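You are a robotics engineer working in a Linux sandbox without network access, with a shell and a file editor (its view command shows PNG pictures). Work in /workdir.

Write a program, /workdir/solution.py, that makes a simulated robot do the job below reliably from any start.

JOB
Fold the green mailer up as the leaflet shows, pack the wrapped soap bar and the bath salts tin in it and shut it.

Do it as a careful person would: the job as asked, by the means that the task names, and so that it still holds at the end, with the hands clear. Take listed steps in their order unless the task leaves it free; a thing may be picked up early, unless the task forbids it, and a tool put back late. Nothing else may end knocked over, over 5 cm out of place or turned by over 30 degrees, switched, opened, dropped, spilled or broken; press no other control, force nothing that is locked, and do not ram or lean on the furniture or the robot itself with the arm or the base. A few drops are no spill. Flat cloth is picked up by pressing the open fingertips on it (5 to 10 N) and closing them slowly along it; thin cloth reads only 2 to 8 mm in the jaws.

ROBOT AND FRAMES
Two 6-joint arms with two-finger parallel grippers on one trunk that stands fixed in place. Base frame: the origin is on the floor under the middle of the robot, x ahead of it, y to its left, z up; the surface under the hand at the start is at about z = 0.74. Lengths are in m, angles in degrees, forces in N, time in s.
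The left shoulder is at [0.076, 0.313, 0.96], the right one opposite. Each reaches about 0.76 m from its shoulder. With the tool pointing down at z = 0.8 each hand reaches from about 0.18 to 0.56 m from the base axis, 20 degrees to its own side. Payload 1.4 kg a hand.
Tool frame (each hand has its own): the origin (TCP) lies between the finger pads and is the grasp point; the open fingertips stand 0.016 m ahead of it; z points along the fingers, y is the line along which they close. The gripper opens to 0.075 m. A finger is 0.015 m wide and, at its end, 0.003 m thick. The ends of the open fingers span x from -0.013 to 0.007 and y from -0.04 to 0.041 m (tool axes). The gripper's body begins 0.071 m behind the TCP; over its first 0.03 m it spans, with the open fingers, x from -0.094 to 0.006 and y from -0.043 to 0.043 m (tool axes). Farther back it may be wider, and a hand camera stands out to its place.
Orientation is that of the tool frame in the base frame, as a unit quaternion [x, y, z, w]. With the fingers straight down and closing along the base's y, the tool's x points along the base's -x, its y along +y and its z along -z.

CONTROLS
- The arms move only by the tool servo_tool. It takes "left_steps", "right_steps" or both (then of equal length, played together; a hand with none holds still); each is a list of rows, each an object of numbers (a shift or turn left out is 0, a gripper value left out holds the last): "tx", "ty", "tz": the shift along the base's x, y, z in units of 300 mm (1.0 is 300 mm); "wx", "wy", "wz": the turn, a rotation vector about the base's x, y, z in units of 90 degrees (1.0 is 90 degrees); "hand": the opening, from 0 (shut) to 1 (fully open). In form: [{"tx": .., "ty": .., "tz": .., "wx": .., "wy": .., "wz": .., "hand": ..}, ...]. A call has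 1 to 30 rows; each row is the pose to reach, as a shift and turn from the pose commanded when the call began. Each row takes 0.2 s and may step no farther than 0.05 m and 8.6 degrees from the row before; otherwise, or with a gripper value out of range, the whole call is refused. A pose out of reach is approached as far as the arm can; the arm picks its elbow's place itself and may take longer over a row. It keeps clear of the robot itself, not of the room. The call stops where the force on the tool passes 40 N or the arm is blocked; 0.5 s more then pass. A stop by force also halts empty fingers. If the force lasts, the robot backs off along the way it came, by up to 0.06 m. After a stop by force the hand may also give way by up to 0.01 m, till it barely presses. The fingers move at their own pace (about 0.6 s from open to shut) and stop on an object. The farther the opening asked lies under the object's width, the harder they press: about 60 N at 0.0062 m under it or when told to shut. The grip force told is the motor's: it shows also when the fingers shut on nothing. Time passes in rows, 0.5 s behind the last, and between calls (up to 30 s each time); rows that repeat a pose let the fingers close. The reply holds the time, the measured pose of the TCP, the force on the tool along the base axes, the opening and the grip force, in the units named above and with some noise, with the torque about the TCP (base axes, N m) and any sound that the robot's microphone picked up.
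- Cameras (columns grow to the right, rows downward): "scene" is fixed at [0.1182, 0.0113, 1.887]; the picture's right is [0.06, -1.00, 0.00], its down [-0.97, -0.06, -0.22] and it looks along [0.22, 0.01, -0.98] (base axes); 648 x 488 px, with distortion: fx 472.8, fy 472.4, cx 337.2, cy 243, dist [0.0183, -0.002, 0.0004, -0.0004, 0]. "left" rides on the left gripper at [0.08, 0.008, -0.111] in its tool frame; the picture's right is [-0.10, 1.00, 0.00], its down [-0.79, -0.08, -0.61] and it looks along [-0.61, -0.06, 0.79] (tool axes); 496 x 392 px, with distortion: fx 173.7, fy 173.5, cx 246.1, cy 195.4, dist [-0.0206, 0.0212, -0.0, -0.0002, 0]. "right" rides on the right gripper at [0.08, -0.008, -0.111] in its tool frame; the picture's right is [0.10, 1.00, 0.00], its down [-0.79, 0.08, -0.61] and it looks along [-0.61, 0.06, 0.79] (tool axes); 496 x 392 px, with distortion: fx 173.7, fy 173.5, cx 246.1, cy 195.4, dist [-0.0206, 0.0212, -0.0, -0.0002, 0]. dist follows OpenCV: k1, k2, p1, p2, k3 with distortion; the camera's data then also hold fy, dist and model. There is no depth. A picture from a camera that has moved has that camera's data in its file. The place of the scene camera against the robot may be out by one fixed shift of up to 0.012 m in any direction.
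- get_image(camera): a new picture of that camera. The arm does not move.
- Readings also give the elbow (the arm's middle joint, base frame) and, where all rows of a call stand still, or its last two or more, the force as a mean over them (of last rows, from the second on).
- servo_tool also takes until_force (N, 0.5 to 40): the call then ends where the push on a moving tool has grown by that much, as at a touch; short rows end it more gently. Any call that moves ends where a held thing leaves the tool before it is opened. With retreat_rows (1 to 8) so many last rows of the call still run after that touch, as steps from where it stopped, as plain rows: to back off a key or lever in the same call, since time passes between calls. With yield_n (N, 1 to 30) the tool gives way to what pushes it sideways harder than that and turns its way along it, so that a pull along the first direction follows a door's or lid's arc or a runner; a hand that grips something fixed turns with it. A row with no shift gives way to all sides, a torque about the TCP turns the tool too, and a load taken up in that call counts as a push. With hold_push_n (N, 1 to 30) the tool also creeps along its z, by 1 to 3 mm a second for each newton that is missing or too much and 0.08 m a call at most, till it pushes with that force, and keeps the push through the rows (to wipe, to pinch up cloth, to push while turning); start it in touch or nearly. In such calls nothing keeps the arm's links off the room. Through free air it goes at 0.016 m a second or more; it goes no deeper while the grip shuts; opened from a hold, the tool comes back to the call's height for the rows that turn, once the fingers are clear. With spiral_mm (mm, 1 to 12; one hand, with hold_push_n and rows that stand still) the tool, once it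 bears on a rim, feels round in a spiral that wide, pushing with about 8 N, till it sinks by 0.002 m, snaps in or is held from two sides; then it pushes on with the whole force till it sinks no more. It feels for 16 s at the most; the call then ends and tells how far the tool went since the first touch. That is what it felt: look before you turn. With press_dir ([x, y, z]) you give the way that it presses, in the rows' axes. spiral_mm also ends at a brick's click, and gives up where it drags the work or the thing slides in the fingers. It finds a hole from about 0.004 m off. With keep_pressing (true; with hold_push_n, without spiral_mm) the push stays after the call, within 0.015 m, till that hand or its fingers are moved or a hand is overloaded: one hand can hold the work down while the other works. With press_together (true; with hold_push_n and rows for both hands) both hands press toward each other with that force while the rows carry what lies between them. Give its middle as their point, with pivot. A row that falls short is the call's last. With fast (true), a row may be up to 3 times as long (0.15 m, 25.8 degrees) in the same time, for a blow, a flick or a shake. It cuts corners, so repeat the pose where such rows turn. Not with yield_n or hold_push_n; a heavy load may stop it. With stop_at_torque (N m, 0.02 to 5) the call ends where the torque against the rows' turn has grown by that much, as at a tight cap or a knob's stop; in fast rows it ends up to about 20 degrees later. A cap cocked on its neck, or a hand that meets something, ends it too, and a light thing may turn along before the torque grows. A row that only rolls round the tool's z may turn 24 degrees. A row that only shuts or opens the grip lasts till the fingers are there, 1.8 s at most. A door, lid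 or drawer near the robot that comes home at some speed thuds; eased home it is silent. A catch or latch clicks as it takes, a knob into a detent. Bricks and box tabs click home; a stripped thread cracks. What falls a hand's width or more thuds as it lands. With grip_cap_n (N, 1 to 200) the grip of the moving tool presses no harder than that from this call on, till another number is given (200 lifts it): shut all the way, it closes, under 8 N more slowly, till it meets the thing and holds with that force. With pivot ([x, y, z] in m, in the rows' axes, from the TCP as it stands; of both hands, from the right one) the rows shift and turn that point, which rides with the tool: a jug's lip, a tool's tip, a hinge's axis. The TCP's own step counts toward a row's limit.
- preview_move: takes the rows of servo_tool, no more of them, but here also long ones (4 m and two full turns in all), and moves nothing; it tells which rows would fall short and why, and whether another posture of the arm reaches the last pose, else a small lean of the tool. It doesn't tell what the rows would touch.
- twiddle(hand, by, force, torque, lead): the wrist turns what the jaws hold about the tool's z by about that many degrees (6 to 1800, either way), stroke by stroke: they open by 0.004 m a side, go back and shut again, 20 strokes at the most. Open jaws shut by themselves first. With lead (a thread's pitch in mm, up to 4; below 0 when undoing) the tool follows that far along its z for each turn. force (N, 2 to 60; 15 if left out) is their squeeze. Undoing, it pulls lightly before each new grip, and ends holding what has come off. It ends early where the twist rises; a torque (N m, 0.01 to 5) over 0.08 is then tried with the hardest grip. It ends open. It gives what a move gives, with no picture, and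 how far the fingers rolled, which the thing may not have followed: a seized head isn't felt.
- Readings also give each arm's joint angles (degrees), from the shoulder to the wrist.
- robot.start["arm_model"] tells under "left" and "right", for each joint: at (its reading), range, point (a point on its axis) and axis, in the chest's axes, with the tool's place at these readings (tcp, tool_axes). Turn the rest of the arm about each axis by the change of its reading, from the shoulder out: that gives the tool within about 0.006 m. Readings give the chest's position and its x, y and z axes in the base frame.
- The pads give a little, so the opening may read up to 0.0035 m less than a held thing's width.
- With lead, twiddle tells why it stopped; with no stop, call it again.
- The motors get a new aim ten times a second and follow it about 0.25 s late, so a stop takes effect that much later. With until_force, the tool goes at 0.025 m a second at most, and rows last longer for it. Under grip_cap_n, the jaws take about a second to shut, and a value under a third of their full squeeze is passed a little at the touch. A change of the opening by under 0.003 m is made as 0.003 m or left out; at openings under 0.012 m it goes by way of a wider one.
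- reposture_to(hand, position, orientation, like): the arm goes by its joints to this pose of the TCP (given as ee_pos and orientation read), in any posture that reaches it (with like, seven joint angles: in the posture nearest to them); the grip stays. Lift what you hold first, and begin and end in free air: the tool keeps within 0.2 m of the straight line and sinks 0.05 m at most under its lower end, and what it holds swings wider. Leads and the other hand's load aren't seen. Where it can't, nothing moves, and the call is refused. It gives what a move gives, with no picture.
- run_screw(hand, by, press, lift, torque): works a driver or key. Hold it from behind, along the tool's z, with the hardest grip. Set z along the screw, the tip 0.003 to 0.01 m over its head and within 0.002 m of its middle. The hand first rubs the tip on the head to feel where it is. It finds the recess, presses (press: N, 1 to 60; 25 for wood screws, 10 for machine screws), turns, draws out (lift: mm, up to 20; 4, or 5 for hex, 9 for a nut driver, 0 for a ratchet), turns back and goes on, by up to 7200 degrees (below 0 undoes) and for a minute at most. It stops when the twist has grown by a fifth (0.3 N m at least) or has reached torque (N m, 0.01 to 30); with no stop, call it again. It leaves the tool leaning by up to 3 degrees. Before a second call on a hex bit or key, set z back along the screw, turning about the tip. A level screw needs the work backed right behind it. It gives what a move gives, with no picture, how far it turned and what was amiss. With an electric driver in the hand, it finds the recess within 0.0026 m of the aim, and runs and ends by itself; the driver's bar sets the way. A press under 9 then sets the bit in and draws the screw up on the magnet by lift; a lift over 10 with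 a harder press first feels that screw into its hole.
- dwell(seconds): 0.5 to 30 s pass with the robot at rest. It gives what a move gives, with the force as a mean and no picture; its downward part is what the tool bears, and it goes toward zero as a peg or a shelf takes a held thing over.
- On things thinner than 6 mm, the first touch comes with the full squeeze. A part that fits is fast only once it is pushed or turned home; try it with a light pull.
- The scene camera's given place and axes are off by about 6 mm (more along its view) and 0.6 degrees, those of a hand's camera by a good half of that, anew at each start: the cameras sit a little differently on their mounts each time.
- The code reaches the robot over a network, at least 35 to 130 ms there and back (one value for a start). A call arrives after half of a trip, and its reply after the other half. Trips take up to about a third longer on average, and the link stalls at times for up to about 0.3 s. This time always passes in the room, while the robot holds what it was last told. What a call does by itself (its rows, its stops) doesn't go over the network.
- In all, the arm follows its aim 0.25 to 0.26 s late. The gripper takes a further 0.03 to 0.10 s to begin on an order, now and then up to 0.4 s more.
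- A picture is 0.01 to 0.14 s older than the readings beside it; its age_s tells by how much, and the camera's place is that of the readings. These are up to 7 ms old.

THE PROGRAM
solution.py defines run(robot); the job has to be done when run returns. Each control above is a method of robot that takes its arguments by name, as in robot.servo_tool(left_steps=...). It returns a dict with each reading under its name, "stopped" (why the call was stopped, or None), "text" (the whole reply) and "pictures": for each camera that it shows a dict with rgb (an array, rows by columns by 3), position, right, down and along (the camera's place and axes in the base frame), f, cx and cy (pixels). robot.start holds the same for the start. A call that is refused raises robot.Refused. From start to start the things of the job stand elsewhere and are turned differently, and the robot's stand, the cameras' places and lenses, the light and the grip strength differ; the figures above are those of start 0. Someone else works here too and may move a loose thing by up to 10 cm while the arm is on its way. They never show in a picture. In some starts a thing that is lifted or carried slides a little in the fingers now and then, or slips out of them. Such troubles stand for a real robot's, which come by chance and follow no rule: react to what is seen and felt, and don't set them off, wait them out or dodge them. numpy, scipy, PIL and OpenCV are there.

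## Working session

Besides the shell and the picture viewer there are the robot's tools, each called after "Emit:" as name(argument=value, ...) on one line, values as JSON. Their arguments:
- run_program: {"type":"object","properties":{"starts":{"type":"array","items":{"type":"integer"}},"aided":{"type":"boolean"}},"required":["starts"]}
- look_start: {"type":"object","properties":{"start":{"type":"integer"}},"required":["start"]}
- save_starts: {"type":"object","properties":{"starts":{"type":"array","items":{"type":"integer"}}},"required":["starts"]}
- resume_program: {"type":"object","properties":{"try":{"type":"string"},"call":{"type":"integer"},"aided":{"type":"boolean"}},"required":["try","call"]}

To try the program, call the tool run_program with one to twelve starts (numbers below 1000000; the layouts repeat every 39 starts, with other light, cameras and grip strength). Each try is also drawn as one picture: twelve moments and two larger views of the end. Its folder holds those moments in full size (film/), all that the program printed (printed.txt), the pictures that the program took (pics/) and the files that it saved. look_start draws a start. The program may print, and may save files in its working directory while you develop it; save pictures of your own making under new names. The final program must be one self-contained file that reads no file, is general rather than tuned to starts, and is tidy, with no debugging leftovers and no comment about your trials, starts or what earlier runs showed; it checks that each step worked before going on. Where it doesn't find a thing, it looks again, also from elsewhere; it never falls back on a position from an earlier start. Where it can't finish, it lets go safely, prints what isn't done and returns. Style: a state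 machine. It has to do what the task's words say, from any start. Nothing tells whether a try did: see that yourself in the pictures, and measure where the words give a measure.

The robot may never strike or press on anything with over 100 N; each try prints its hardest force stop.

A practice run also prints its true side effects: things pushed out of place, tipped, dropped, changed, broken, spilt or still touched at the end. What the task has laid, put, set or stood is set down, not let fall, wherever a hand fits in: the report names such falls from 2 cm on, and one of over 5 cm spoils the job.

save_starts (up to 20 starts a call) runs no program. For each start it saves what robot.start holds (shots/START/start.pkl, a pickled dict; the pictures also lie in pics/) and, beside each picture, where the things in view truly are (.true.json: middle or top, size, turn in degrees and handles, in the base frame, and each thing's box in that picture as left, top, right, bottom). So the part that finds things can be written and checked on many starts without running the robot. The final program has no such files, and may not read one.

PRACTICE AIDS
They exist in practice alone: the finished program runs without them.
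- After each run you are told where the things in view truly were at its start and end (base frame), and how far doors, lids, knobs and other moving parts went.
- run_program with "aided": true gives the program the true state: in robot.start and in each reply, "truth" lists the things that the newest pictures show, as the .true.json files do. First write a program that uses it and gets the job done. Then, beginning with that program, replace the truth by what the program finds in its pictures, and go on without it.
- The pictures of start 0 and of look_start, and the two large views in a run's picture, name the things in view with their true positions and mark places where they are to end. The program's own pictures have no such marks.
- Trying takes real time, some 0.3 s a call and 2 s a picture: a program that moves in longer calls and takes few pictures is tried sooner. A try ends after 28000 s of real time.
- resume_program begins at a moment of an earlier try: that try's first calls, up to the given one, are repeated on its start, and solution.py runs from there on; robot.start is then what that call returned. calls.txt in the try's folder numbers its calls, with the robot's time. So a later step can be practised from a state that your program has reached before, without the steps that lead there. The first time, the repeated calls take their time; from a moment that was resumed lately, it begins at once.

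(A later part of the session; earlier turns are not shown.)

```bash
cd /workdir && wc -l src/*.py && cat src/d_rig.py
```

```text
   121 src/a_geo.py
    62 src/b_cam.py
   129 src/c_arm.py
   163 src/d_rig.py
   137 src/e_model.py
   153 src/f_see.py
   130 src/f_table.py
   135 src/f_track.py
   143 src/g_job.py
   170 src/h_fold.py
   177 src/i_walls.py
   131 src/j_lid.py
   222 src/k_move.py
    99 src/l_plan.py
   164 src/m_machine.py
  2136 total
# ---------------------------------------------------------------- moving

class Key:
    """A pose of the fingertips on a path, with the opening (m), the push (N) and the torque (N m) to have there."""

    def __init__(self, t, R, grip=None, push=(0, 0, 0), wait=0, speed=None, torque=(0, 0, 0)):
        self.pose, self.load = Pose(t, R), np.array([*push, *torque], float)
        self.grip, self.push, self.wait, self.speed = grip, self.load[:3], wait, speed

    def carried(self, by):
        """This key, shifted and turned by a pose."""
        return Key(by(self.pose.t), by.R @ self.pose.R, self.grip, by.R @ self.push, self.wait, self.speed, by.R @ self.load[3:])


class Rig:
    """Both arms, moved by the true place of their fingertips, and the cameras."""

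    def __init__(self, robot):
        self.robot = robot
        self.reply = robot.start
        self.arms = {name: Arm(name, robot.start) for name in SIDES}
        self.keys = {name: self.here(name) for name in SIDES}
        self.scene_pose = View(robot.start['pictures']['scene'], 'scene').told
        self.gains = {}
        self.clicks = 0
        self.astray = set()

    def tip(self, name):
        return self.arms[name].tip_pose()

    def here(self, name):
        pose = self.tip(name)
        return Key(pose.t, pose.R)

    def width(self, name):
        return self.reply[name + '_width']

    def look(self, name):
        reply = self.robot.get_image(camera=name)
        self.clicks += reply['text'].lower().count('click')
        view = View(reply['pictures'][name], name, self.gains.get(name, 1.0))
        if name == 'scene':
            view.pose = self.scene_pose
        else:
            arm = self.arms[name]
            view.q, view.lag = arm.solve(view.told @ arm.told_mount.inverse(), arm.q)[0], arm.lag.copy()
            view.pose = arm.camera_pose(view.q, view.lag)
        return view

    def rows(self, paths, speed):
        """The paths cut into rows of 0.2 s: for each hand a list of (pose, grip, load)."""
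        rows = {name: [] for name in paths}
        last = {name: self.keys[name] for name in paths}
        for i in range(max(len(path) for path in paths.values())):
            keys = {name: path[min(i, len(path) - 1)] for name, path in paths.items()}
            steps = {name: keys[name].pose.minus(last[name].pose) for name in paths}
            pace = 0.2 * min(key.speed or speed for key in keys.values())
            count = max(max(np.linalg.norm(s[:3]) / pace, np.linalg.norm(s[3:]) / min(0.12, 8 * pace))
                        for s in steps.values())
            count, wait = max(1, int(np.ceil(count))), max(key.wait for key in keys.values())
            for name, key in keys.items():
                for k in [*range(1, count + 1), *[count] * wait]:
                    share = k / count
                    rows[name].append((last[name].pose.nudged(steps[name] * share), key.grip,
                                       last[name].load + (key.load - last[name].load) * share))
            last = keys
        return rows

    def orders(self, name, rows):
        """TCP orders for these rows, with the joints' friction and the push allowed for."""
        arm = self.arms[name]
        q, lag, orders = arm.q, arm.lag.copy(), []
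        for pose, grip, load in rows:
            new = arm.angles_for(pose, q)
            if arm.room(new, grip, load) < 0.5:
                raise Trouble(f'the {name} hand cannot reach {np.round(pose.t, 3)}')
            moving = np.abs(new - q) > 3e-4
            lag = np.where(moving, np.sign(new - q), lag)
            q = np.where(moving, new, q)
            orders.append((arm.chain(arm.order_for(new, lag) + arm.give(new, load))[0], grip))
        arm.lag = lag
        return orders

    def move(self, speed=0.15, settle=1, squeeze=None, **paths):
        """Takes the hands through their keys together; squeeze (N) caps their grip from now on."""
        paths = {name: path if isinstance(path, list) else [path] for name, path in paths.items()}
        rows = self.rows(paths, speed)
        orders = {name: self.orders(name, r + r[-1:] * settle) for name, r in rows.items()}
        for name, path in paths.items():
            self.keys[name] = path[-1]
        self.send(orders, {'grip_cap_n': squeeze} if squeeze else {})

    def trim(self, name, ways=np.eye(3), tolerance=0.0015, most=0.012):
        """Orders the hand beyond its last key, along these directions, till the fingertips have got there."""
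        key, extra = self.keys[name], np.zeros(3)
        for _ in range(3):
            miss = (ways @ (key.pose.t - self.tip(name).t)) @ ways
            if np.linalg.norm(miss) < tolerance:
                break
            extra += 0.8 * miss
            extra *= min(1, most / np.linalg.norm(extra))
            self.move(**{name: Key(key.pose.t + extra, key.pose.R, push=key.push)})

    def wait(self, seconds):
        self.take(self.robot.dwell(seconds=seconds))

    def send(self, orders, options):
        """Plays the orders in calls of 30 rows at most, and in rows that are short enough."""
        while next(iter(orders.values())):
            last = {name: self.arms[name].ordered for name in orders}
            split = {name: [] for name in orders}
            for row in zip(*orders.values()):
                steps = [pose.minus(last[name]) for name, (pose, _) in zip(orders, row)]
                count = int(max(max(np.linalg.norm(s[:3]) / 0.048, np.linalg.norm(s[3:]) / 0.145) for s in steps)) + 1
                for name, step, (pose, grip) in zip(orders, steps, row):
                    split[name] += [(last[name].nudged(step * k / count), grip) for k in range(1, count + 1)]
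                    last[name] = pose
            played = self.play({name: rows[:30] for name, rows in split.items()}, options)
            orders = {name: rows[played:] for name, rows in split.items()}

    def play(self, orders, options):
        """Makes one call, and gives the number of rows that it got through."""
        call, standing = dict(options), {name: [(self.arms[name].ordered, None)] * 2 for name in SIDES if name not in orders}
        for name, rows in orders.items():
            arm, steps = self.arms[name], []
            for pose, grip in rows:
                step = pose.minus(arm.ordered) / np.repeat([0.3, np.pi / 2], 3)
                steps.append(dict(zip(('tx', 'ty', 'tz', 'wx', 'wy', 'wz'), map(float, step))))
                if grip is not None:
                    steps[-1]['hand'] = float(np.clip(grip / OPENING, 0, 1))
            call[name + '_steps'] = steps
            arm.ordered = pose
        self.take(self.robot.servo_tool(**call))
        stop, short = self.reply['stopped'], re.search(r'out of reach[^:]*: rows? (\d+)', self.reply['text'])
        if not (stop or short):
            return len(steps)
        self.astray = set(SIDES)
        for name, arm in self.arms.items():
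            if stop or name in orders:
                arm.ordered = arm.reading(self.reply) if stop else orders[name][int(short[1]) - 1][0]
        cause = re.search(r'row (\d+) \((\w+) hand\): (.*)', stop or '')
        if cause and not short and (cause[2] in standing or 'held thing left' in cause[3]):
            if standing:                          # grips are checked apart, and a hand that only holds may take a jolt
                self.send(standing, {})
            return max(1, int(cause[1]) - 1)
        self.keys = {name: self.here(name) for name in SIDES}
        raise Trouble(f"a move was stopped: {stop or 'out of reach'}")

    def realign(self, name):
        """In free air: makes the hand's standing order certain again after a move that was cut short."""
        if name in self.astray:
            goal = self.arms[name].ordered
            self.take(self.robot.reposture_to(hand=name, position=goal.t.tolist(), like=self.reply[name + '_joint angles'],
                                              orientation=Rotation.from_matrix(goal.R).as_quat().tolist()))
            self.astray.remove(name)

    def take(self, reply):
        self.reply = reply
        self.clicks += reply['text'].lower().count('click')
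        for arm in self.arms.values():
            arm.q = arm.solve(arm.reading(reply), np.radians(reply[arm.name + '_joint angles'])[JOINTS])[0]
```

```bash
cd /workdir && cat src/m_machine.py && cat exp/all.py && cat exp/ops.py
```

```text
# ---------------------------------------------------------------- the order of work

class Step:
    """One step: what it is for, how it is done, and how it shows that it is done.

    needs is a step whose result it builds on, and outcome gives the expected angle and the range of each crease it bends.
    """

    def __init__(self, purpose, act, done, tries=4, needs=None, **outcome):
        self.purpose, self.act, self.done, self.tries, self.needs, self.outcome = purpose, act, done, tries, needs, outcome


def bent(least, *panels):
    return lambda job: sum(job.box.angles[panel] for panel in panels) >= least


def ear_step(s, wall):
    ear = ear_name(s, wall)
    return Step(f'fold the {HAND[s]} ears in', lambda job: job.fold_ear(s, wall), bent(68, ear), **{ear: (88, 30)})


def side_steps(s):
    outer, top, inner = (name + LETTER[s] for name in ('outer', 'top', 'inner'))
    lift = Step(f'lift the {HAND[s]} flap', lambda job: job.lift_flap(s), bent(9, outer, top, inner), 8,
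                **{top: (2, 4), inner: (12, 14)})
    return [lift, Step(f'roll the {HAND[s]} wall in', lambda job: job.roll_side(s), lambda job: job.locked(top), 5, lift,
                       **{outer: (85, 30), top: (90, 10), inner: (90, 40)})]


def wing_step(s):
    wing = 'wing' + LETTER[s]
    return Step(f'fold the {HAND[s]} wing', lambda job: job.fold_wing(s), bent(84, wing), **{wing: (92, 30)})


def packing_step(name):
    return Step(f'pack the {name}', lambda job: job.pack(job.things[name]), lambda job: job.holds(job.things[name]), 6)


LIFT_FRONT = Step('lift the front wall', lambda job: job.lift_front(), bent(8, 'front'), 8, front=(14, 18))
LIFT_WING = Step("lift the lid's wing", lambda job: job.lift_wing(), bent(20, 'wingL', 'back'), 8, wingL=(28, 30))
STAGES = [       # the steps of one stage are done with the mailer in one place
    [LIFT_FRONT, LIFT_WING,
     Step('fold the back wall up', lambda job: job.fold_back_wall(),
          lambda job: job.box.angles['back'] > 72 and job.box.angles['lid'] < 0, 5, LIFT_WING,
          back=(86, 25), lid=(-30, 25), wingL=(24, 24), earBL=(-20, 30), earBR=(-20, 30))],
    [Step('fold the front wall up', lambda job: job.fold_front_wall(), bent(70, 'front'), 4, LIFT_FRONT,
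          front=(88, 30), earFL=(-10, 30), earFR=(-10, 30)),
     *[ear_step(s, wall) for s in (LEFT, RIGHT) for wall in ('back', 'front')], *side_steps(RIGHT), *side_steps(LEFT)],
    [Step('fold the tuck flap', lambda job: job.fold_tuck(), bent(42, 'tuck'), tuck=(58, 30)), wing_step(LEFT), wing_step(RIGHT)],
    [packing_step('soap'), packing_step('tin'),
     Step('crease the lid', lambda job: job.crease_lid(), bent(28, 'lid'), lid=(42, 25)),
     Step('shut the lid', lambda job: job.tuck_in(), bent(86, 'lid'), lid=(91, 45), tuck=(88, 35))]]


class Machine:
    """The state machine.  Each state is a method that gives the next state."""

    def __init__(self, job):
        self.job = job
        self.stages = [list(stage) for stage in STAGES]
        self.placed = self.cleared = False
        self.tries = collections.Counter()
        self.outcome, self.troubles = {}, 0

    def run(self):
        state = self.survey
        while state:
            try:
                state = state()
            except Trouble as trouble:
                note('TROUBLE', trouble)
                self.troubles += 1
                self.reason = str(trouble)
                state = self.recover if self.troubles < 15 else self.give_up

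    def survey(self):
        self.job.survey()
        return self.clear

    def clear(self):
        """Gets the soap and the tin out of the way of the folding."""
        job = self.job
        for thing in job.things.values():
            for _ in range(4):
                if not job.aside(thing):
                    job.put_aside(thing)
            if not job.aside(thing):
                raise Trouble(f'the {thing.name} stays in the way')
            job.park(HAND[thing.side])
        job.see(job.box.pose)
        self.cleared = True
        return self.choose

    def choose(self):
        """Strikes the steps that are done off the list."""
        while self.stages and self.stages[0][0].done(self.job):
            self.stages[0].pop(0)
            if not self.stages[0]:
                self.stages.pop(0)
                self.placed = False
        if not self.stages:
            return self.finish
        steps = self.stages[0]
        if steps[0].needs and not steps[0].needs.done(self.job):
            steps.insert(0, steps[0].needs)
        if self.tries[steps[0]] >= steps[0].tries:
            self.reason = 'it did not work in several tries'
            return self.give_up
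        return self.place

    def place(self):
        """Slides the mailer to where there is room for the stage, or for its first steps, unless it stands well enough."""
        job, (step, *rest) = self.job, self.stages[0]
        if self.placed and job.rehearse([step])(job.box.pose) > 2:
            return self.work
        for count in dict.fromkeys((len(rest), len(rest) // 2, 0)):
            goal, room = job.place_for([step, *rest[:count]])
            if room > (7 if count else 2):
                slack = job.rehearse([step, *rest[:count]])
                note('PLACE', goal.t, round(heading(goal.R[:, 0])), count, len(rest), 'room', round(room), 'here', round(slack(job.box.pose)), 'gap', round(gap(job.box.pose, goal), 3))
                if gap(job.box.pose, goal) > 0.04 or slack(job.box.pose) < min(room, AMPLE) - 3:
                    job.bring(goal, slack)
                self.placed = True
                return self.work
        raise Trouble(f'there is no room on the table to {step.purpose}')

    def work(self):
        step = self.stages[0][0]
        self.job.attempt, self.outcome = self.tries[step], step.outcome
        note('STEP', step.purpose, self.tries[step] + 1)
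        save(self.job, machine=self)
        self.tries[step] += 1
        step.act(self.job)
        return self.inspect

    def inspect(self):
        """Looks at what the last step has made of the mailer."""
        job = self.job
        job.see(**{name: hope for name, hope in self.outcome.items() if not job.locked(name)})
        self.outcome = {}
        return self.choose if self.cleared else self.clear

    def recover(self):
        self.job.withdraw()
        if self.job.table is None:
            return self.survey
        following = self.inspect()
        for thing in self.job.things.values():
            if not self.job.holds(thing):
                self.job.search(thing)
        return following

    def finish(self):
        self.job.unpin()
        self.job.park()
        print('Done: the mailer is folded, packed and shut.')

    def give_up(self):
        print(f'Not done: {", ".join(dict.fromkeys(step.purpose for stage in self.stages for step in stage))} '
              f'({self.reason}).')
        note('GIVE UP', self.reason)
        self.job.withdraw()


def main(job):
    machine_of(job).run()
PEEK=True
def _peek(job,s,tag):
    if PEEK: tell(job,'  . '+tag,(HAND[s],))
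    rep(job,HAND[s],'' if PEEK else tag)
    if job.pinned and job.pinned[0]!=s: rep(job,HAND[-s],'PIN')
Job.peek=_peek
def _surveyed(job,views):
    T=job.rig.robot.truth
    note('table near',job.table.near,'far',np.round(job.table.far[40:-40:12],2))
    if 'green mailer' in T:
        job.shift=job.box.pose@true_pose(job).inverse(); note('shift',job.shift.minus(Pose()))
        for th,n in zip(job.things.values(),('wrapped soap bar','bath salts tin')):
            if n in T: note('  ',th.name,th.pose.t,'err',np.round((th.pose.t-job.shift(np.array(T[n]['centre'])))[:2]*1000,1))
    save(job,'surveyed')
Job.surveyed=_surveyed
_see0,_track0=Job.see,track
def _see(job,pose=None,**angles):
    global JOB
    JOB=job; job.__dict__.setdefault('loose',set()); job.rig.robot.all={}
    return _see0(job,pose,**angles)
Job.see=_see
def track(sights,before,pose,angles,touched):
    job=JOB; rig=job.rig; dump=[dict(vdump(s.view,job),doubt=(s.doubt[0],np.degrees(s.doubt[3]))) for s in sights]
    t0=time.process_time(); m,share=_track0(sights,before,pose,angles,touched); dt=time.process_time()-t0
    T=rig.robot.all; true=None; txt=''
    if 'green mailer' in T:
        tp=job.shift@true_pose(job); true=(tp.t,tp.R,{k:T[k]['now'] for k in NAMES[1:] if k in T},T['green mailer']['tilt'])
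        txt=f"err {np.round(m.pose.minus(tp)[[0,1,5]]*(1000,1000,57.3),1)} tilt {true[3]}"
    A=true[2] if true else {}
    ang=' '.join(f"{k}{'*'*(k in angles)}={m.angles[k]:.0f}"+(f"({m.angles[k]-A[k]:+.0f})" if k in A else '') for k in NAMES[1:] if k in touched or abs(A.get(k,m.angles[k])-m.angles[k])>3)
    note(f'[{rig.robot.n}] SEE {share:.2f} {dt:.1f}s at',np.round(m.pose.t[:2],3),round(m.yaw,1),'off',np.round(m.pose.minus(pose)[[0,1,5]]*(1000,1000,57.3),1),txt,ang)
    pickle.dump(dict(views=dump,before=(before.pose.t,before.pose.R,before.angles),true=true,got=(m.pose.t,m.pose.R,m.angles,share),
        pose=(pose.t,pose.R),angles=angles,touched=set(touched),pinned=job.pinned and job.pinned[:2],
        things={n:(t.pose.t,t.pose.R) for n,t in job.things.items()},tips={h:(rig.tip(h).t,rig.tip(h).R,rig.width(h),rig.keys[h].push) for h in SIDES}),open(f'see_{rig.robot.n:04d}.pkl','wb'))
    return m,share
def fine(job,*names): note('     ',' '.join(f"{k}={job.rig.robot.truth[k]['now']}" for k in names))
```

```bash
cd /workdir && cat src/g_job.py src/h_fold.py && cat exp/all.py
```

```text
# ---------------------------------------------------------------- the job

LEFT, RIGHT = -1, 1
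HAND = {LEFT: 'left', RIGHT: 'right'}
LETTER = {LEFT: 'L', RIGHT: 'R'}
EDGE_HOLDS = ((14, 4, 14), (16, 4, 17), (17, 5, 13))        # the push of the inner and the outer fingertip, and their squeeze
PINS = {'back': (-12, -34, (28, 28, 90), 17), 'front': (28, 24, (30, 8, 90), 20)}     # by wall: place, lean, push
FRONT_PLAN = {10: (22, 6, 90, 40, -108), 45: (30, 16, 90, 40, -108), 90: (36, 25, 95, 42, -108),
              125: (42, 30, 105, 62, -106)}
FRONT_EAR_PLAN = {0: (20, 25, 90, 129, -72), 35: (25, 22, 90, 128, -80), 80: (50, 8, 80, 125, -92),
                  150: (38, -12, 80, 122, -76)}
BACK_EAR_PLAN = {0: (60, 10, 0, 128, 90), 80: (45, 30, 0, 128, 99), 150: (25, 53, 0, 128, 79)}
BACK_WALL_PLAN = {8: (14, 36, 0.5, 3), 24: (0, 34, 1.0, 2), 50: (-8, 26, 1.7, 0.5), 90: (-14, 18, 2.1, 0),      # lid, wing, push, pull
                  140: (-52, 13, 3.0, 0), 162: (-70, 10, 4.0, 0)}
FLAP_PLAN = {15: (42, 11, 52, 1.5, 0, 3.5), 35: (40, 9, 50, 1.5, 0, 3.5), 48: (35, 7, 48, 1.5, 14, 3.5),
             60: (32, 5, 46, 1.5, 28, 3.5), 75: (30, 4, 45, 1.5, 28, 2), 91: (26, 5, 42, 1.5, 28, 1)}
TOP_ARC = ((20, 32, 40, 6), (36, 36, 36, 9.5), (55, 40, 30, 11), (78, 42, 22, 12), (95, 45, 14, 12.5))    # top, inner wall, lean, push
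TAB_PULLS = ((85, 50, 8, 15), (83, 24, 4, 10), (81, 50, 14, 24), (85, 52, 20, 30))     # front wall, height, squeeze, pull
BACK_PLAN = {0: (74, 3, 0, 78, 86)}
ASTRIDE = (35, 26, 90)
DRAG_SPOTS = [(-190, -25), (190, -25), (-196, 15), (196, 15), (-115, -85), (115, -85), (-115, 85), (115, 85),
              (-110, 185), (110, 185), (0, 255), (0, 170), (0, 0), (0, -85)]
ASIDE_DEPTHS = {LEFT: (0.5, 0.45, 0.4), RIGHT: (0.37, 0.33, 0.29)}
ASIDE_HEADINGS = {LEFT: (5,), RIGHT: (20, 50, 80, -20)}
PACKED_AT = {'soap': (-20, 3, 90), 'tin': (38, 0, 180)}
LOOKOUTS = [(0.27, 0.36, 0.95, -25), (0.36, 0.36, 0.93, 25), (0.40, 0.25, 0.99, -20), (0.30, 0.22, 0.97, -80)]
HOME = Mailer.lying(0.38, 0.0, -86).pose
PLACES = sorted((Mailer.lying(0.38 + 0.012 * i, 0.025 * j, -86 + 4 * k).pose
                 for i in range(-5, 9) for j in range(-3, 8) for k in range(-6, 6)),
                key=lambda pose: gap(pose, HOME))
AMPLE = 10.0                  # slack beyond this is of no further use
SIDE_VIEWS = [(30, 5, 85), (10, 5, 70), (-10, 10, 50)]
FREE_DOUBT, PRESSED_DOUBT, SCENE_DOUBT = (0.0015, 0.4), (0.006, 2.0), (0.0015, 0.08)    # of a camera's pose: m, degrees
CREASE = 0.8                  # a crease's stiffness, in N m per radian and metre
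YIELD, SET = 15.0, 0.6        # a crease keeps about this share of what it is bent beyond this angle
CREASE_LENGTH = {name: np.ptp(OUTLINE[name] @ vec(*PANELS[name][2], 0)) for name in NAMES[1:]}


def steps(first, last, size):
    return np.linspace(first, last, max(1, int(np.ceil(abs(last - first) / size))) + 1)


def between(table, at):
    """The row of a table of rows by number, interpolated."""
    return [np.interp(at, list(table), column) for column in np.transpose(list(table.values()))]


def ear_name(s, wall):
    return f'ear{wall[0].upper()}{LETTER[s]}'


def hand_axes(yaw, out=0.0, roll=0.0):
    """Fingers down with the camera on the side opposite the heading yaw; out tilts them toward that heading."""
    return rz(yaw) @ ry(-out) @ rx(roll) @ DOWN


class Job:
    def __init__(self, robot):
        self.rig = Rig(robot)
        self.box = self.table = None
        self.things = {'soap': Thing('soap', LEFT, 0.046), 'tin': Thing('tin', RIGHT, 0.051)}
        self.pinned = None
        self.attempt = 0
        self.loose = set()                        # the creases that have been bent and can still give

    def park_key(self, name, grip=None):
        side = self.rig.arms[name].side
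        return Key((0.27, side * 0.36, 0.95), hand_axes(-side * 25), grip)

    def park(self, *names, grip=None):
        self.rig.move(speed=0.2, settle=1, **{name: self.park_key(name, grip) for name in names or SIDES})

    def survey(self):
        rig = self.rig
        self.park(grip=OPENING)
        views = [rig.look(name) for name in ('scene', *SIDES)]
        blank, score = search_blank(views)
        note('search', blank.pose.t, blank.yaw, score)
        shots = []
        for name in SIDES:
            side = rig.arms[name].side
            for x, y, z, yaw, out, roll in ((0.33, 0.10, 0.92, -20, 0, 0), (0.30, 0.02, 0.86, 10, 20, -15),
                                            (0.40, 0.02, 0.87, -50, 15, 15), (0.36, -0.03, 0.86, -90, 25, 0),
                                            (0.28, 0.04, 0.85, -100, -5, -15), (0.38, 0.12, 0.85, -110, 10, 25),
                                            (0.35, 0.14, 0.85, -45, -10, -10)):
                rig.move(speed=0.2, settle=2, **{name: Key((x, side * y, z), hand_axes(side * yaw, out, side * roll))})
                shots.append(rig.look(name))
            self.park(name)
        self.box = calibrate(rig, blank, shots)
        scene = rig.look('scene')
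        rig.gains = balance([*shots, scene], self.box)
        if locate_camera(scene, self.box, (16, 10, 5, 3, 3)) is not None:
            rig.scene_pose = scene.pose
        note('blank', self.box.pose.t, self.box.yaw, 'scene', scene.pose.minus(scene.told))
        views = [*shots, scene, *[rig.look(name) for name in SIDES]]
        for thing in self.things.values():
            if not thing.find(views):
                self.search(thing)
        self.table = Table(views, self.box, self.things.values())
        self.surveyed(views)

    def aside(self, thing):
        return np.linalg.norm(thing.pose.t - self.spot_for(thing)) < 0.04

    def see(self, pose=None, **angles):
        """Brings the mailer's model up to date from pictures.

        pose is where it has been slid to, and angles gives the expected angle and the range of each crease that has
        been worked on.  For those, the free hands also look from the side.
        """
        rig = self.rig
        self.loose |= set(angles)
        free = [s for s in HAND if not self.pinned or self.pinned[0] != s]
        for s in free:
            rig.realign(HAND[s])
        sights = [Sight(rig.look(HAND[s]), FREE_DOUBT if s in free else PRESSED_DOUBT) for s in HAND]
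        above = Sight(rig.look('scene'), SCENE_DOUBT)
        lookouts = {}
        for s in free if angles else ():
            keys = (self.key(s, 180, y, 105, (32, front, twist)) for y, front, twist in SIDE_VIEWS)
            lookouts[HAND[s]] = next((key for key in keys if self.slack(s, key) > 4), self.ready(s))
        if lookouts:
            rig.move(speed=0.2, settle=2, **lookouts)
            sights += [Sight(rig.look(name), FREE_DOUBT) for name in lookouts]
            rig.move(speed=0.2, settle=0, **{HAND[s]: self.ready(s) for s in free})
        self.box, share = track([*sights, above], self.box, pose or self.box.pose, angles, self.loose)
        return share

    def withdraw(self):
        """Lets go, and takes both hands away along their fingers and upward."""
        self.pinned = None
        for s, name in HAND.items():
            here = self.rig.here(name)
            here.grip = min(OPENING, self.rig.width(name) + 0.016)
            back = self.backed(here, 0.05)
            high = self.raised(back, max(0.0, 0.9 - back.pose.t[2]))
            for keys in ([here, here, here], [back], [high], [self.park_key(name)]):
                try:
                    self.go(s, keys, speed=0.1)
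                except Trouble:
                    continue
            self.rig.realign(name)

    # ------------------------------------------------------------ hand poses about the mailer

    def axes(self, s, lean):
        """The axes of the hand on side s, for lean = (outward, toward the robot, twist).

        Upright and untwisted, the fingers close across the mailer's width and the camera is toward the robot;
        twisted by 90 degrees, the camera is on the hand's own side.
        """
        return self.box.pose.R @ rx(lean[1]) @ ry(s * lean[0]) @ rz(s * lean[2]) @ aim(-UP, (0, -1, 0))

    def key(self, s, x, y, z, lean, grip=0.0, **more):
        """A key at a place given in mm in the mailer's axes, with x counted toward the hand's own side."""
        return Key(self.box.at(s * x, y, z), self.axes(s, lean), grip, **more)

    def go(self, s, keys, **more):
        self.rig.move(**{HAND[s]: keys}, **more)

    def missed(self, s):
        """How far the hand is from its last key."""
        return np.linalg.norm(self.rig.tip(HAND[s]).t - self.rig.keys[HAND[s]].pose.t)

    def gripping(self, s, least, most):
        return least < self.rig.width(HAND[s]) < most

    def ready(self, s, grip=0.0):
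        """Beside the mailer, with a good view of it."""
        return self.key(s, 190, -30, 110, (18, 5, 10), grip)

    @staticmethod
    def backed(key, by):
        """The key drawn back along the fingers."""
        return Key(key.pose(vec(0, 0, -by)), key.pose.R, key.grip)

    @staticmethod
    def raised(key, by):
        return Key(key.pose.t + by * UP, key.pose.R, key.grip)

    def opened(self, s, grip):
        """The hand's last key, with this opening and no push."""
        pose = self.rig.keys[HAND[s]].pose
        return Key(pose.t, pose.R, grip, wait=2)

    def let_up(self, s):
        """The keys that take the pressing fingers off without dragging what they press on."""
        pose = self.rig.tip(HAND[s])
        return [Key(pose.t, pose.R, push=self.rig.keys[HAND[s]].push * UP / 3), Key(pose.t + 0.015 * UP, pose.R)]

    def pin(self, s, wall):
        """Holds the base down with the shut fingers of this hand, out of the way of the wall that is to be folded."""
        self.unpin()
        x, y, lean, force = PINS[wall]
        over = self.key(s, max(x, 10) + 5, min(y, 0) - 12, 100, lean)
        self.pinned = (s, wall, over)
        self.go(s, [over, self.key(s, x, y, 40, lean), self.key(s, x, y, 12, lean),
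                    self.key(s, x, y, 3, lean, speed=0.04), self.key(s, x, y, 1, lean, push=-force * UP, wait=1)],
                squeeze=40)
        self.check_place()

    def on_front(self, s, angle, grip, **more):
        """The key at which a hand has the front wall between its fingers."""
        return Key(self.box.folded(front=angle).at(s * 52, -98, 0, 'front'), self.axes(s, (33, 90 - angle, 90)), grip, **more)

    def take_front(self, s):
        rest = self.box.angles['front']
        astride = self.on_front(s, rest, 0.036, speed=0.06)
        self.go(s, [self.backed(astride, 0.07), astride])
        self.go(s, self.on_front(s, rest, 0.0, wait=5), squeeze=40)
        self.check_board(s, 'front wall')

    def check_board(self, s, name):
        if not self.gripping(s, 0.0005, 0.004):
            raise Moved(f'the {name} is not in the fingers')

    def steady(self, s):
        """Holds the front wall upright with this hand, and presses it on the table."""
        if not self.pinned or self.pinned[:2] != (s, None):
            self.unpin()
            self.take_front(s)
            self.pinned = (s, None, self.backed(self.on_front(s, 88, 0.036), 0.07))
            self.go(s, self.on_front(s, 91, 0.0, push=-4 * UP, speed=0.04), settle=0)
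            self.hold_front(s, 91)
            self.box = self.box.folded(front=90.0)
            self.check_place()

    def hold_front(self, s, angle):
        self.go(s, self.on_front(s, angle, 0.0, push=-15 * UP, speed=0.04, wait=1))

    def unpin(self):
        """Takes the hand that holds the mailer down away."""
        if self.pinned:
            (s, _, over), self.pinned = self.pinned, None
            eased, lifted = self.let_up(s)
            if over.grip:
                lifted = Key(eased.pose.t + 0.002 * UP, eased.pose.R, wait=1)
                self.go(s, [eased, lifted, Key(lifted.pose.t, lifted.pose.R, over.grip, wait=3), over, self.ready(s)])
            else:
                self.go(s, [eased, lifted, over, self.ready(s)])

    def check_place(self):
        before = self.box.pose
        self.see()
        if gap(before, self.box.pose) > 0.012:
            raise Moved('the mailer had been moved')

    # ------------------------------------------------------------ folding

    def tip_up(self, s, panel, x, y, end, roll=0.0):
        """Bends the edge at (x, y) up off the table, by rocking the hand inward by this angle.

        The open hand stands astride the panel.  Its inner fingertip holds the blank down beyond the crease, while
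        the outer one squeezes the edge and takes it along by friction.
        """
        self.unpin()
        press, share, squeeze = EDGE_HOLDS[self.attempt % len(EDGE_HOLDS)]
        _, (crease_x, crease_y), (along_x, along_y), _ = PANELS[panel]
        lever = abs((s * x - crease_x) * along_y - (y - crease_y) * along_x) / 1000
        inset = OPENING - 0.008 - lever

        def key(angle, grip=OPENING, inner=0.0, outer=0.0, up=0.0, speed=0.03, wait=0):
            out = self.box.way(along_y * -1, along_x)
            rocked = turn(np.cross(out, UP), angle)
            span = OPENING if grip == OPENING else inset * cos(angle) + np.sqrt(lever ** 2 - (inset * sin(angle)) ** 2)
            half = rocked @ out * span / 2
            foot = self.box.at(s * x, y, up + 0.2) - (lever + inset) * out + rocked @ UP * 0.0065 * sin(roll)
            return Key(foot + half, rocked @ self.axes(s, (0, roll, 90 * abs(along_x))), grip, -(inner + outer) * UP, wait, speed,
                       torque=np.cross(half, (inner - outer) * UP))

        self.go(s, key(-2, up=55, speed=None))
        self.check_place()
        self.go(s, [key(-2, up=10, speed=0.1), key(-2, up=1), key(-2, OPENING, press / 3, share),
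                    key(-2, OPENING, press, share, wait=1)])
        self.go(s, key(-2, 0.03, press, share, wait=4), squeeze=squeeze)
        self.go(s, [key(a, 0.03, press, speed=0.06) for a in steps(-2, end, 5)])
        self.peek(s, 'tipped')
        self.go(s, [key(end, OPENING, press / 2, wait=2), key(end), key(end / 2, up=45, speed=0.1)], squeeze=40)
        self.go(s, [key(0, up=90, speed=None), self.ready(s)])

    def on_face(self, s, panel, plan, angle, rest, gap=0.0, speed=0.06):
        """The key at which the shut fingers hold a panel at this angle by its outer face.

        plan gives, for some angles, the hand's lean and the point of the panel that the fingertips bear on.
        """
        bent = self.box.folded(**{panel: angle})
        *lean, x, y = between(plan, angle)
        _, crease, axis, outline = PANELS[panel]
        lever = abs(np.cross((*axis, 0), mm(s * x, y, 0) - mm(*crease, 0))[2])
        sprung = np.clip(angle - rest, 0, YIELD + (1 - SET) * (angle - YIELD)) if angle > 0 else 0
        force = CREASE * CREASE_LENGTH[panel] * np.radians(sprung) / lever
        R = self.axes(s, lean)
        gap += bent.pierced(panel, Pose(bent.at(s * x, y, 0, panel), R)(FINGERS))
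        return Key(bent.at(s * x, y, -gap, panel), R, 0.0, force * bent.way(0, 0, 1, panel), speed=speed)

    def press_over(self, s, panel, plan, start, end, hold):
        """With the fingers behind a panel: folds it from start to end, holds it, and lets it spring back gently."""
        rest, sprung_to = self.box.angles[panel], SET * (end - YIELD) - 10
        self.go(s, [self.on_face(s, panel, plan, a, rest) for a in steps(start, end, 8)])
        self.rig.trim(HAND[s], self.box.folded(**{panel: end}).way(0, 0, 1, panel)[None])
        self.peek(s, f'pressed {panel} {end}')
        self.rig.wait(hold)
        back = [self.on_face(s, panel, plan, a, sprung_to + 22, speed=0.09) for a in steps(end, sprung_to, 10)]
        self.go(s, [*back, self.backed(back[-1], 0.07), self.ready(s)])

    def fold(self, s, panel, plan, end, hold):
        """Reaches behind a panel that stands off the table and folds it to this angle."""
        rest = self.box.angles[panel]
        behind = self.on_face(s, panel, plan, rest - 6, rest, gap=8)
        start = self.raised(behind, 0.07) if behind.pose.R[2, 2] < -0.7 else self.backed(behind, 0.045)
        self.go(s, [start, behind], settle=0)
        self.press_over(s, panel, plan, rest - 6, end, hold)

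def main(job):
    machine_of(job).run()
```

```bash
cd /workdir && cat src/j_lid.py; grep -h -i "stopped\|force.*passed\|STOP" runs/133_start2/log.txt runs/125_start2/log.txt runs/128*/log.txt | cut -c1-600 | head -20
```

```text
    # ------------------------------------------------------------ the lid's flaps

    def on_tuck(self, lid, tuck, grip, out=0.0, askew=0.0, **more):
        """The key at which the left hand has the tuck flap's left end between its fingers."""
        box, slant = self.box.folded(lid=lid, tuck=tuck), 15
        R = box.panels['tuck'].R @ ry(askew) @ aim((cos(slant), -sin(slant), 0), (0, -1, 0))
        return Key(box.at(-58, 249, 0, 'tuck') - R[:, 2] * out / 1000, R, grip, **more)

    def fold_tuck(self, end=112):
        """Takes the tuck flap by its end and rolls it over."""
        self.steady(RIGHT)
        lid, tuck, key = self.box.angles['lid'], self.box.angles['tuck'], self.on_tuck
        self.go(LEFT, [key(lid + 12, tuck - 12, 0.06, 90, 22), key(lid + 4, tuck, 0.06, 45, 18),
                       key(lid + 4, tuck, 0.06, 0, 8, speed=0.06), key(lid + 5, tuck, 0.03)])
        self.go(LEFT, key(lid + 5, tuck, 0.0, wait=5), squeeze=40)
        self.peek(LEFT, 'tuck gripped')
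        self.check_board(LEFT, 'tuck flap')
        self.go(LEFT, [key(np.interp(a, (60, end), (lid + 5, 66 - end)), a, 0.0) for a in steps(tuck, end, 10)],
                speed=0.08)
        self.peek(LEFT, 'tuck over')
        self.rig.wait(2)
        rest = SET * (end - YIELD)
        self.go(LEFT, [key(np.interp(a, (rest, end), (lid, 66 - end)), a, 0.0) for a in steps(end, rest, 10)], speed=0.08)
        self.go(LEFT, [key(lid, rest, 0.03, wait=2, speed=0.08), key(lid, rest, 0.03, 45, speed=0.08),
                       key(lid + 8, rest, 0.03, 80, 15), self.ready(LEFT)])

    def at_wing(self, s, out, front, opening, **more):
        """The key at which the foremost fingertip stands this far (mm) out from the wing's crease and before the lid."""
        box, slant = self.box, 5
        R = box.panels['lid'].R @ ry(-s * 15) @ aim((-s * cos(slant), -sin(slant), 0), (0, -1, 0))
        across = R[:, 1] * np.sign(R[:, 1] @ box.way(0, 0, 1, 'lid'))
        return Key(box.at(s * (82.6 + out), 173, front, 'lid') - across * opening / 2000, R, opening / 1000, **more)

    def fold_wing(self, s, gap=21, hold=6):
        """Sweeps a wing round with one finger, the other passing behind the lid, and pinches it over."""
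        self.steady(-s)
        rest = self.box.angles['wing' + LETTER[s]]

        def key(*a, **more):
            return self.at_wing(s, *a, **more)

        behind = 53 * sin(rest) - 20
        self.go(s, [key(110, behind + 40, 10), key(85, behind, 10), key(42, behind, 10, speed=0.08)])
        sweep = [key(42 * cos(a) + 2, 42 * sin(a) + np.interp(a, (0, 20, 45, 75, 100), (-2, 8, 10, 3, 0)),
                     np.interp(a, (20, 75), (10, 56))) for a in steps(rest, 105, 15)]
        self.go(s, sweep, speed=0.06)
        self.peek(s, 'swept')
        self.go(s, [key(-24, 32, 48), key(-31, 22, 34)], speed=0.05, squeeze=20)
        self.peek(s, 'under')
        self.go(s, key(-36, gap - 10, gap, wait=2), speed=0.04)
        self.peek(s, 'pinched')
        self.rig.wait(hold)
        self.go(s, [key(-30, 24, 36), key(-12, 38, 50), key(12, 40, 50), key(70, 50, 50)], speed=0.08)
        self.go(s, self.ready(s))

    # ------------------------------------------------------------ shutting

    def on_lid(self, lid, force, gap=0.0, reach=95, drag=0.0, **more):
        """The key at which the left hand's shut fingers hold the lid at this angle by its outer face."""
        box, R = self.box.folded(lid=lid), self.axes(LEFT, (42, np.interp(lid, (-35, 0), (12, 0)), 0))
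        gap += box.pierced('lid', Pose(box.at(28, 118 + reach, 0, 'lid'), R)(FINGERS))
        return Key(box.at(28, 118 + reach, -gap, 'lid'), R, 0.0, force * box.way(0, -drag, 1, 'lid'), **more)

    def crease_lid(self):
        """Swings the lid down, its wings going inside, while the other hand keeps the mailer from sliding."""
        self.unpin()
        lid, stop = self.box.angles['lid'], self.key(RIGHT, 38, -65, 17, (54, 28, 120), push=self.box.way(0, 0.6), speed=0.06)

        def swing(first, last):
            return [self.on_lid(a, np.interp(a, (lid, 10), (0, 1)), 0, np.interp(a, (0, 85), (98, 75)), np.interp(a, (0, 25), (0, 1)))
                    for a in steps(first, last, 10)]

        behind = self.on_lid(lid, 0, 12)
        self.rig.move(left=[self.key(LEFT, 160, 100, 200, (42, 10, 0)),
                            Key(behind.pose.t + self.box.way(-0.06, 0.01, 0.05), behind.pose.R), behind],
                      right=[self.backed(stop, 0.11), self.backed(stop, 0.03)])
        self.go(RIGHT, stop)
        self.peek(-1, 'behind')
        self.go(LEFT, swing(lid, 52), speed=0.06)
        self.peek(-1, '52')
        self.go(RIGHT, [self.backed(stop, 0.11), self.ready(RIGHT)])
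        self.peek(-1, 'alone')
        self.go(LEFT, swing(52, 74), speed=0.06)
        self.peek(-1, '74')
        self.rig.wait(3)
        back = [self.on_lid(a, 0.5, 0, 75) for a in (60, 45, 30, 22)]
        self.go(LEFT, [*back, self.raised(back[-1], 0.05), self.ready(LEFT)], speed=0.08)

    def astride(self, lid, tuck, force, down=0.0, gap=0.0, **more):
        """The key at which the right hand has one fingertip on the tuck flap and the other on or over the lid."""
        box, opening = self.box.folded(lid=lid, tuck=tuck), 0.046
        across = box.way(0, cos(ASTRIDE[1]), sin(ASTRIDE[1]))
        reach = ((opening - 0.003) * -across @ box.way(0, 0, 1, 'lid')) / sin(tuck)
        tip = box.at(0, 227.3 + (38 if tuck < 95 else min(42, 1000 * reach)), -1 - gap, 'tuck')
        return Key(tip + across * opening / 2, self.axes(RIGHT, ASTRIDE), opening,
                   force * box.way(0, 0, 1, 'tuck') - down * UP, **more)

    def over_lid(self, lid, force, opening=0.072, **more):
        """The key at which the rear finger of the open right hand holds the lid down."""
        box = self.box.folded(lid=lid)
        across = box.way(0, cos(ASTRIDE[1]), sin(ASTRIDE[1]))
        return Key(box.at(0, 184, -2, 'lid') - across * opening / 2, self.axes(RIGHT, ASTRIDE), opening,
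                   force * box.way(0, 0, 1, 'lid'), **more)

    def tuck_in(self):
        """With the left hand behind the mailer, the right one bends the tuck flap in and takes the lid down."""
        lid, tuck, lean = self.box.angles['lid'], self.box.angles['tuck'], (48, 0, 90)
        self.go(LEFT, [self.key(LEFT, 140, 110, 100, lean), self.key(LEFT, -50, 116, 40, lean), self.key(LEFT, -60, 112, 8, lean),
                       self.key(LEFT, -60, 90, 4, lean, speed=0.04), self.key(LEFT, -60, 90, 2, lean, push=-6 * UP)])
        start = self.astride(lid, tuck, 0, gap=12)
        clear = self.key(RIGHT, 150, -70, 160, ASTRIDE, 0.046)
        self.go(RIGHT, [clear, self.backed(start, 0.05), start])
        self.peek(1, 'at tuck')
        self.go(RIGHT, [self.astride(lid, tuck + 15, 0.8), self.astride(min(lid, 44), 90, 1.6), self.astride(44, 114, 2.2)],
                speed=0.04)
        self.peek(1, 'bent')
        self.go(RIGHT, [self.astride(56, 115, 2.1, 1), self.astride(65, 112, 2, 3), self.astride(71, 109, 2, 4)], speed=0.04)
        self.peek(1, 'entered')
        if self.rig.tip('right').t[2] > self.rig.keys['right'].pose.t[2]:
            self.rig.trim('right', UP[None])
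        self.go(RIGHT, [self.over_lid(73, 4, 0.054, wait=1), self.over_lid(75, 3, 0.062, wait=1), self.over_lid(78, 3, wait=1)],
                speed=0.04)
        self.peek(1, 'opened')
        self.go(RIGHT, [self.over_lid(90, 3), self.over_lid(91, 6)], speed=0.04)
        self.peek(1, 'down')
        self.rig.wait(6)
        eased, lifted = self.let_up(RIGHT)
        self.go(RIGHT, [eased, lifted, self.raised(lifted, 0.11), clear, self.ready(RIGHT)], speed=0.1)
        self.go(LEFT, [*self.let_up(LEFT), self.key(LEFT, -45, 115, 40, lean), self.key(LEFT, 60, 110, 150, lean), self.ready(LEFT)])
   TEXT 379 stopped in row 3 (left hand): the force on the tool passed its limit at 40 N (the readings are from after the stop); the commanded pose is now the measured one
   TEXT 381 stopped in row 5 (left hand): the force on the tool passed its limit at 40 N (the readings are from after the stop); the commanded pose is now the measured one
TROUBLE a move was stopped: stopped in row 5 (left hand): the force on the tool passed its limit at 40 N (the readings are from after the stop); the commanded pose is now the measured one
right 9.5 stopped in row 8 (right hand): the force on the tool passed its limit at 44 N (the readings are from after the stop); the commanded pose is now the measured one L [0.3328, 0.4224, 0.7556] [0.8, 0.0, 3.3] R [0.3338, -0.4246, 0.7556] [0.8, 0.4, 3.1]
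```

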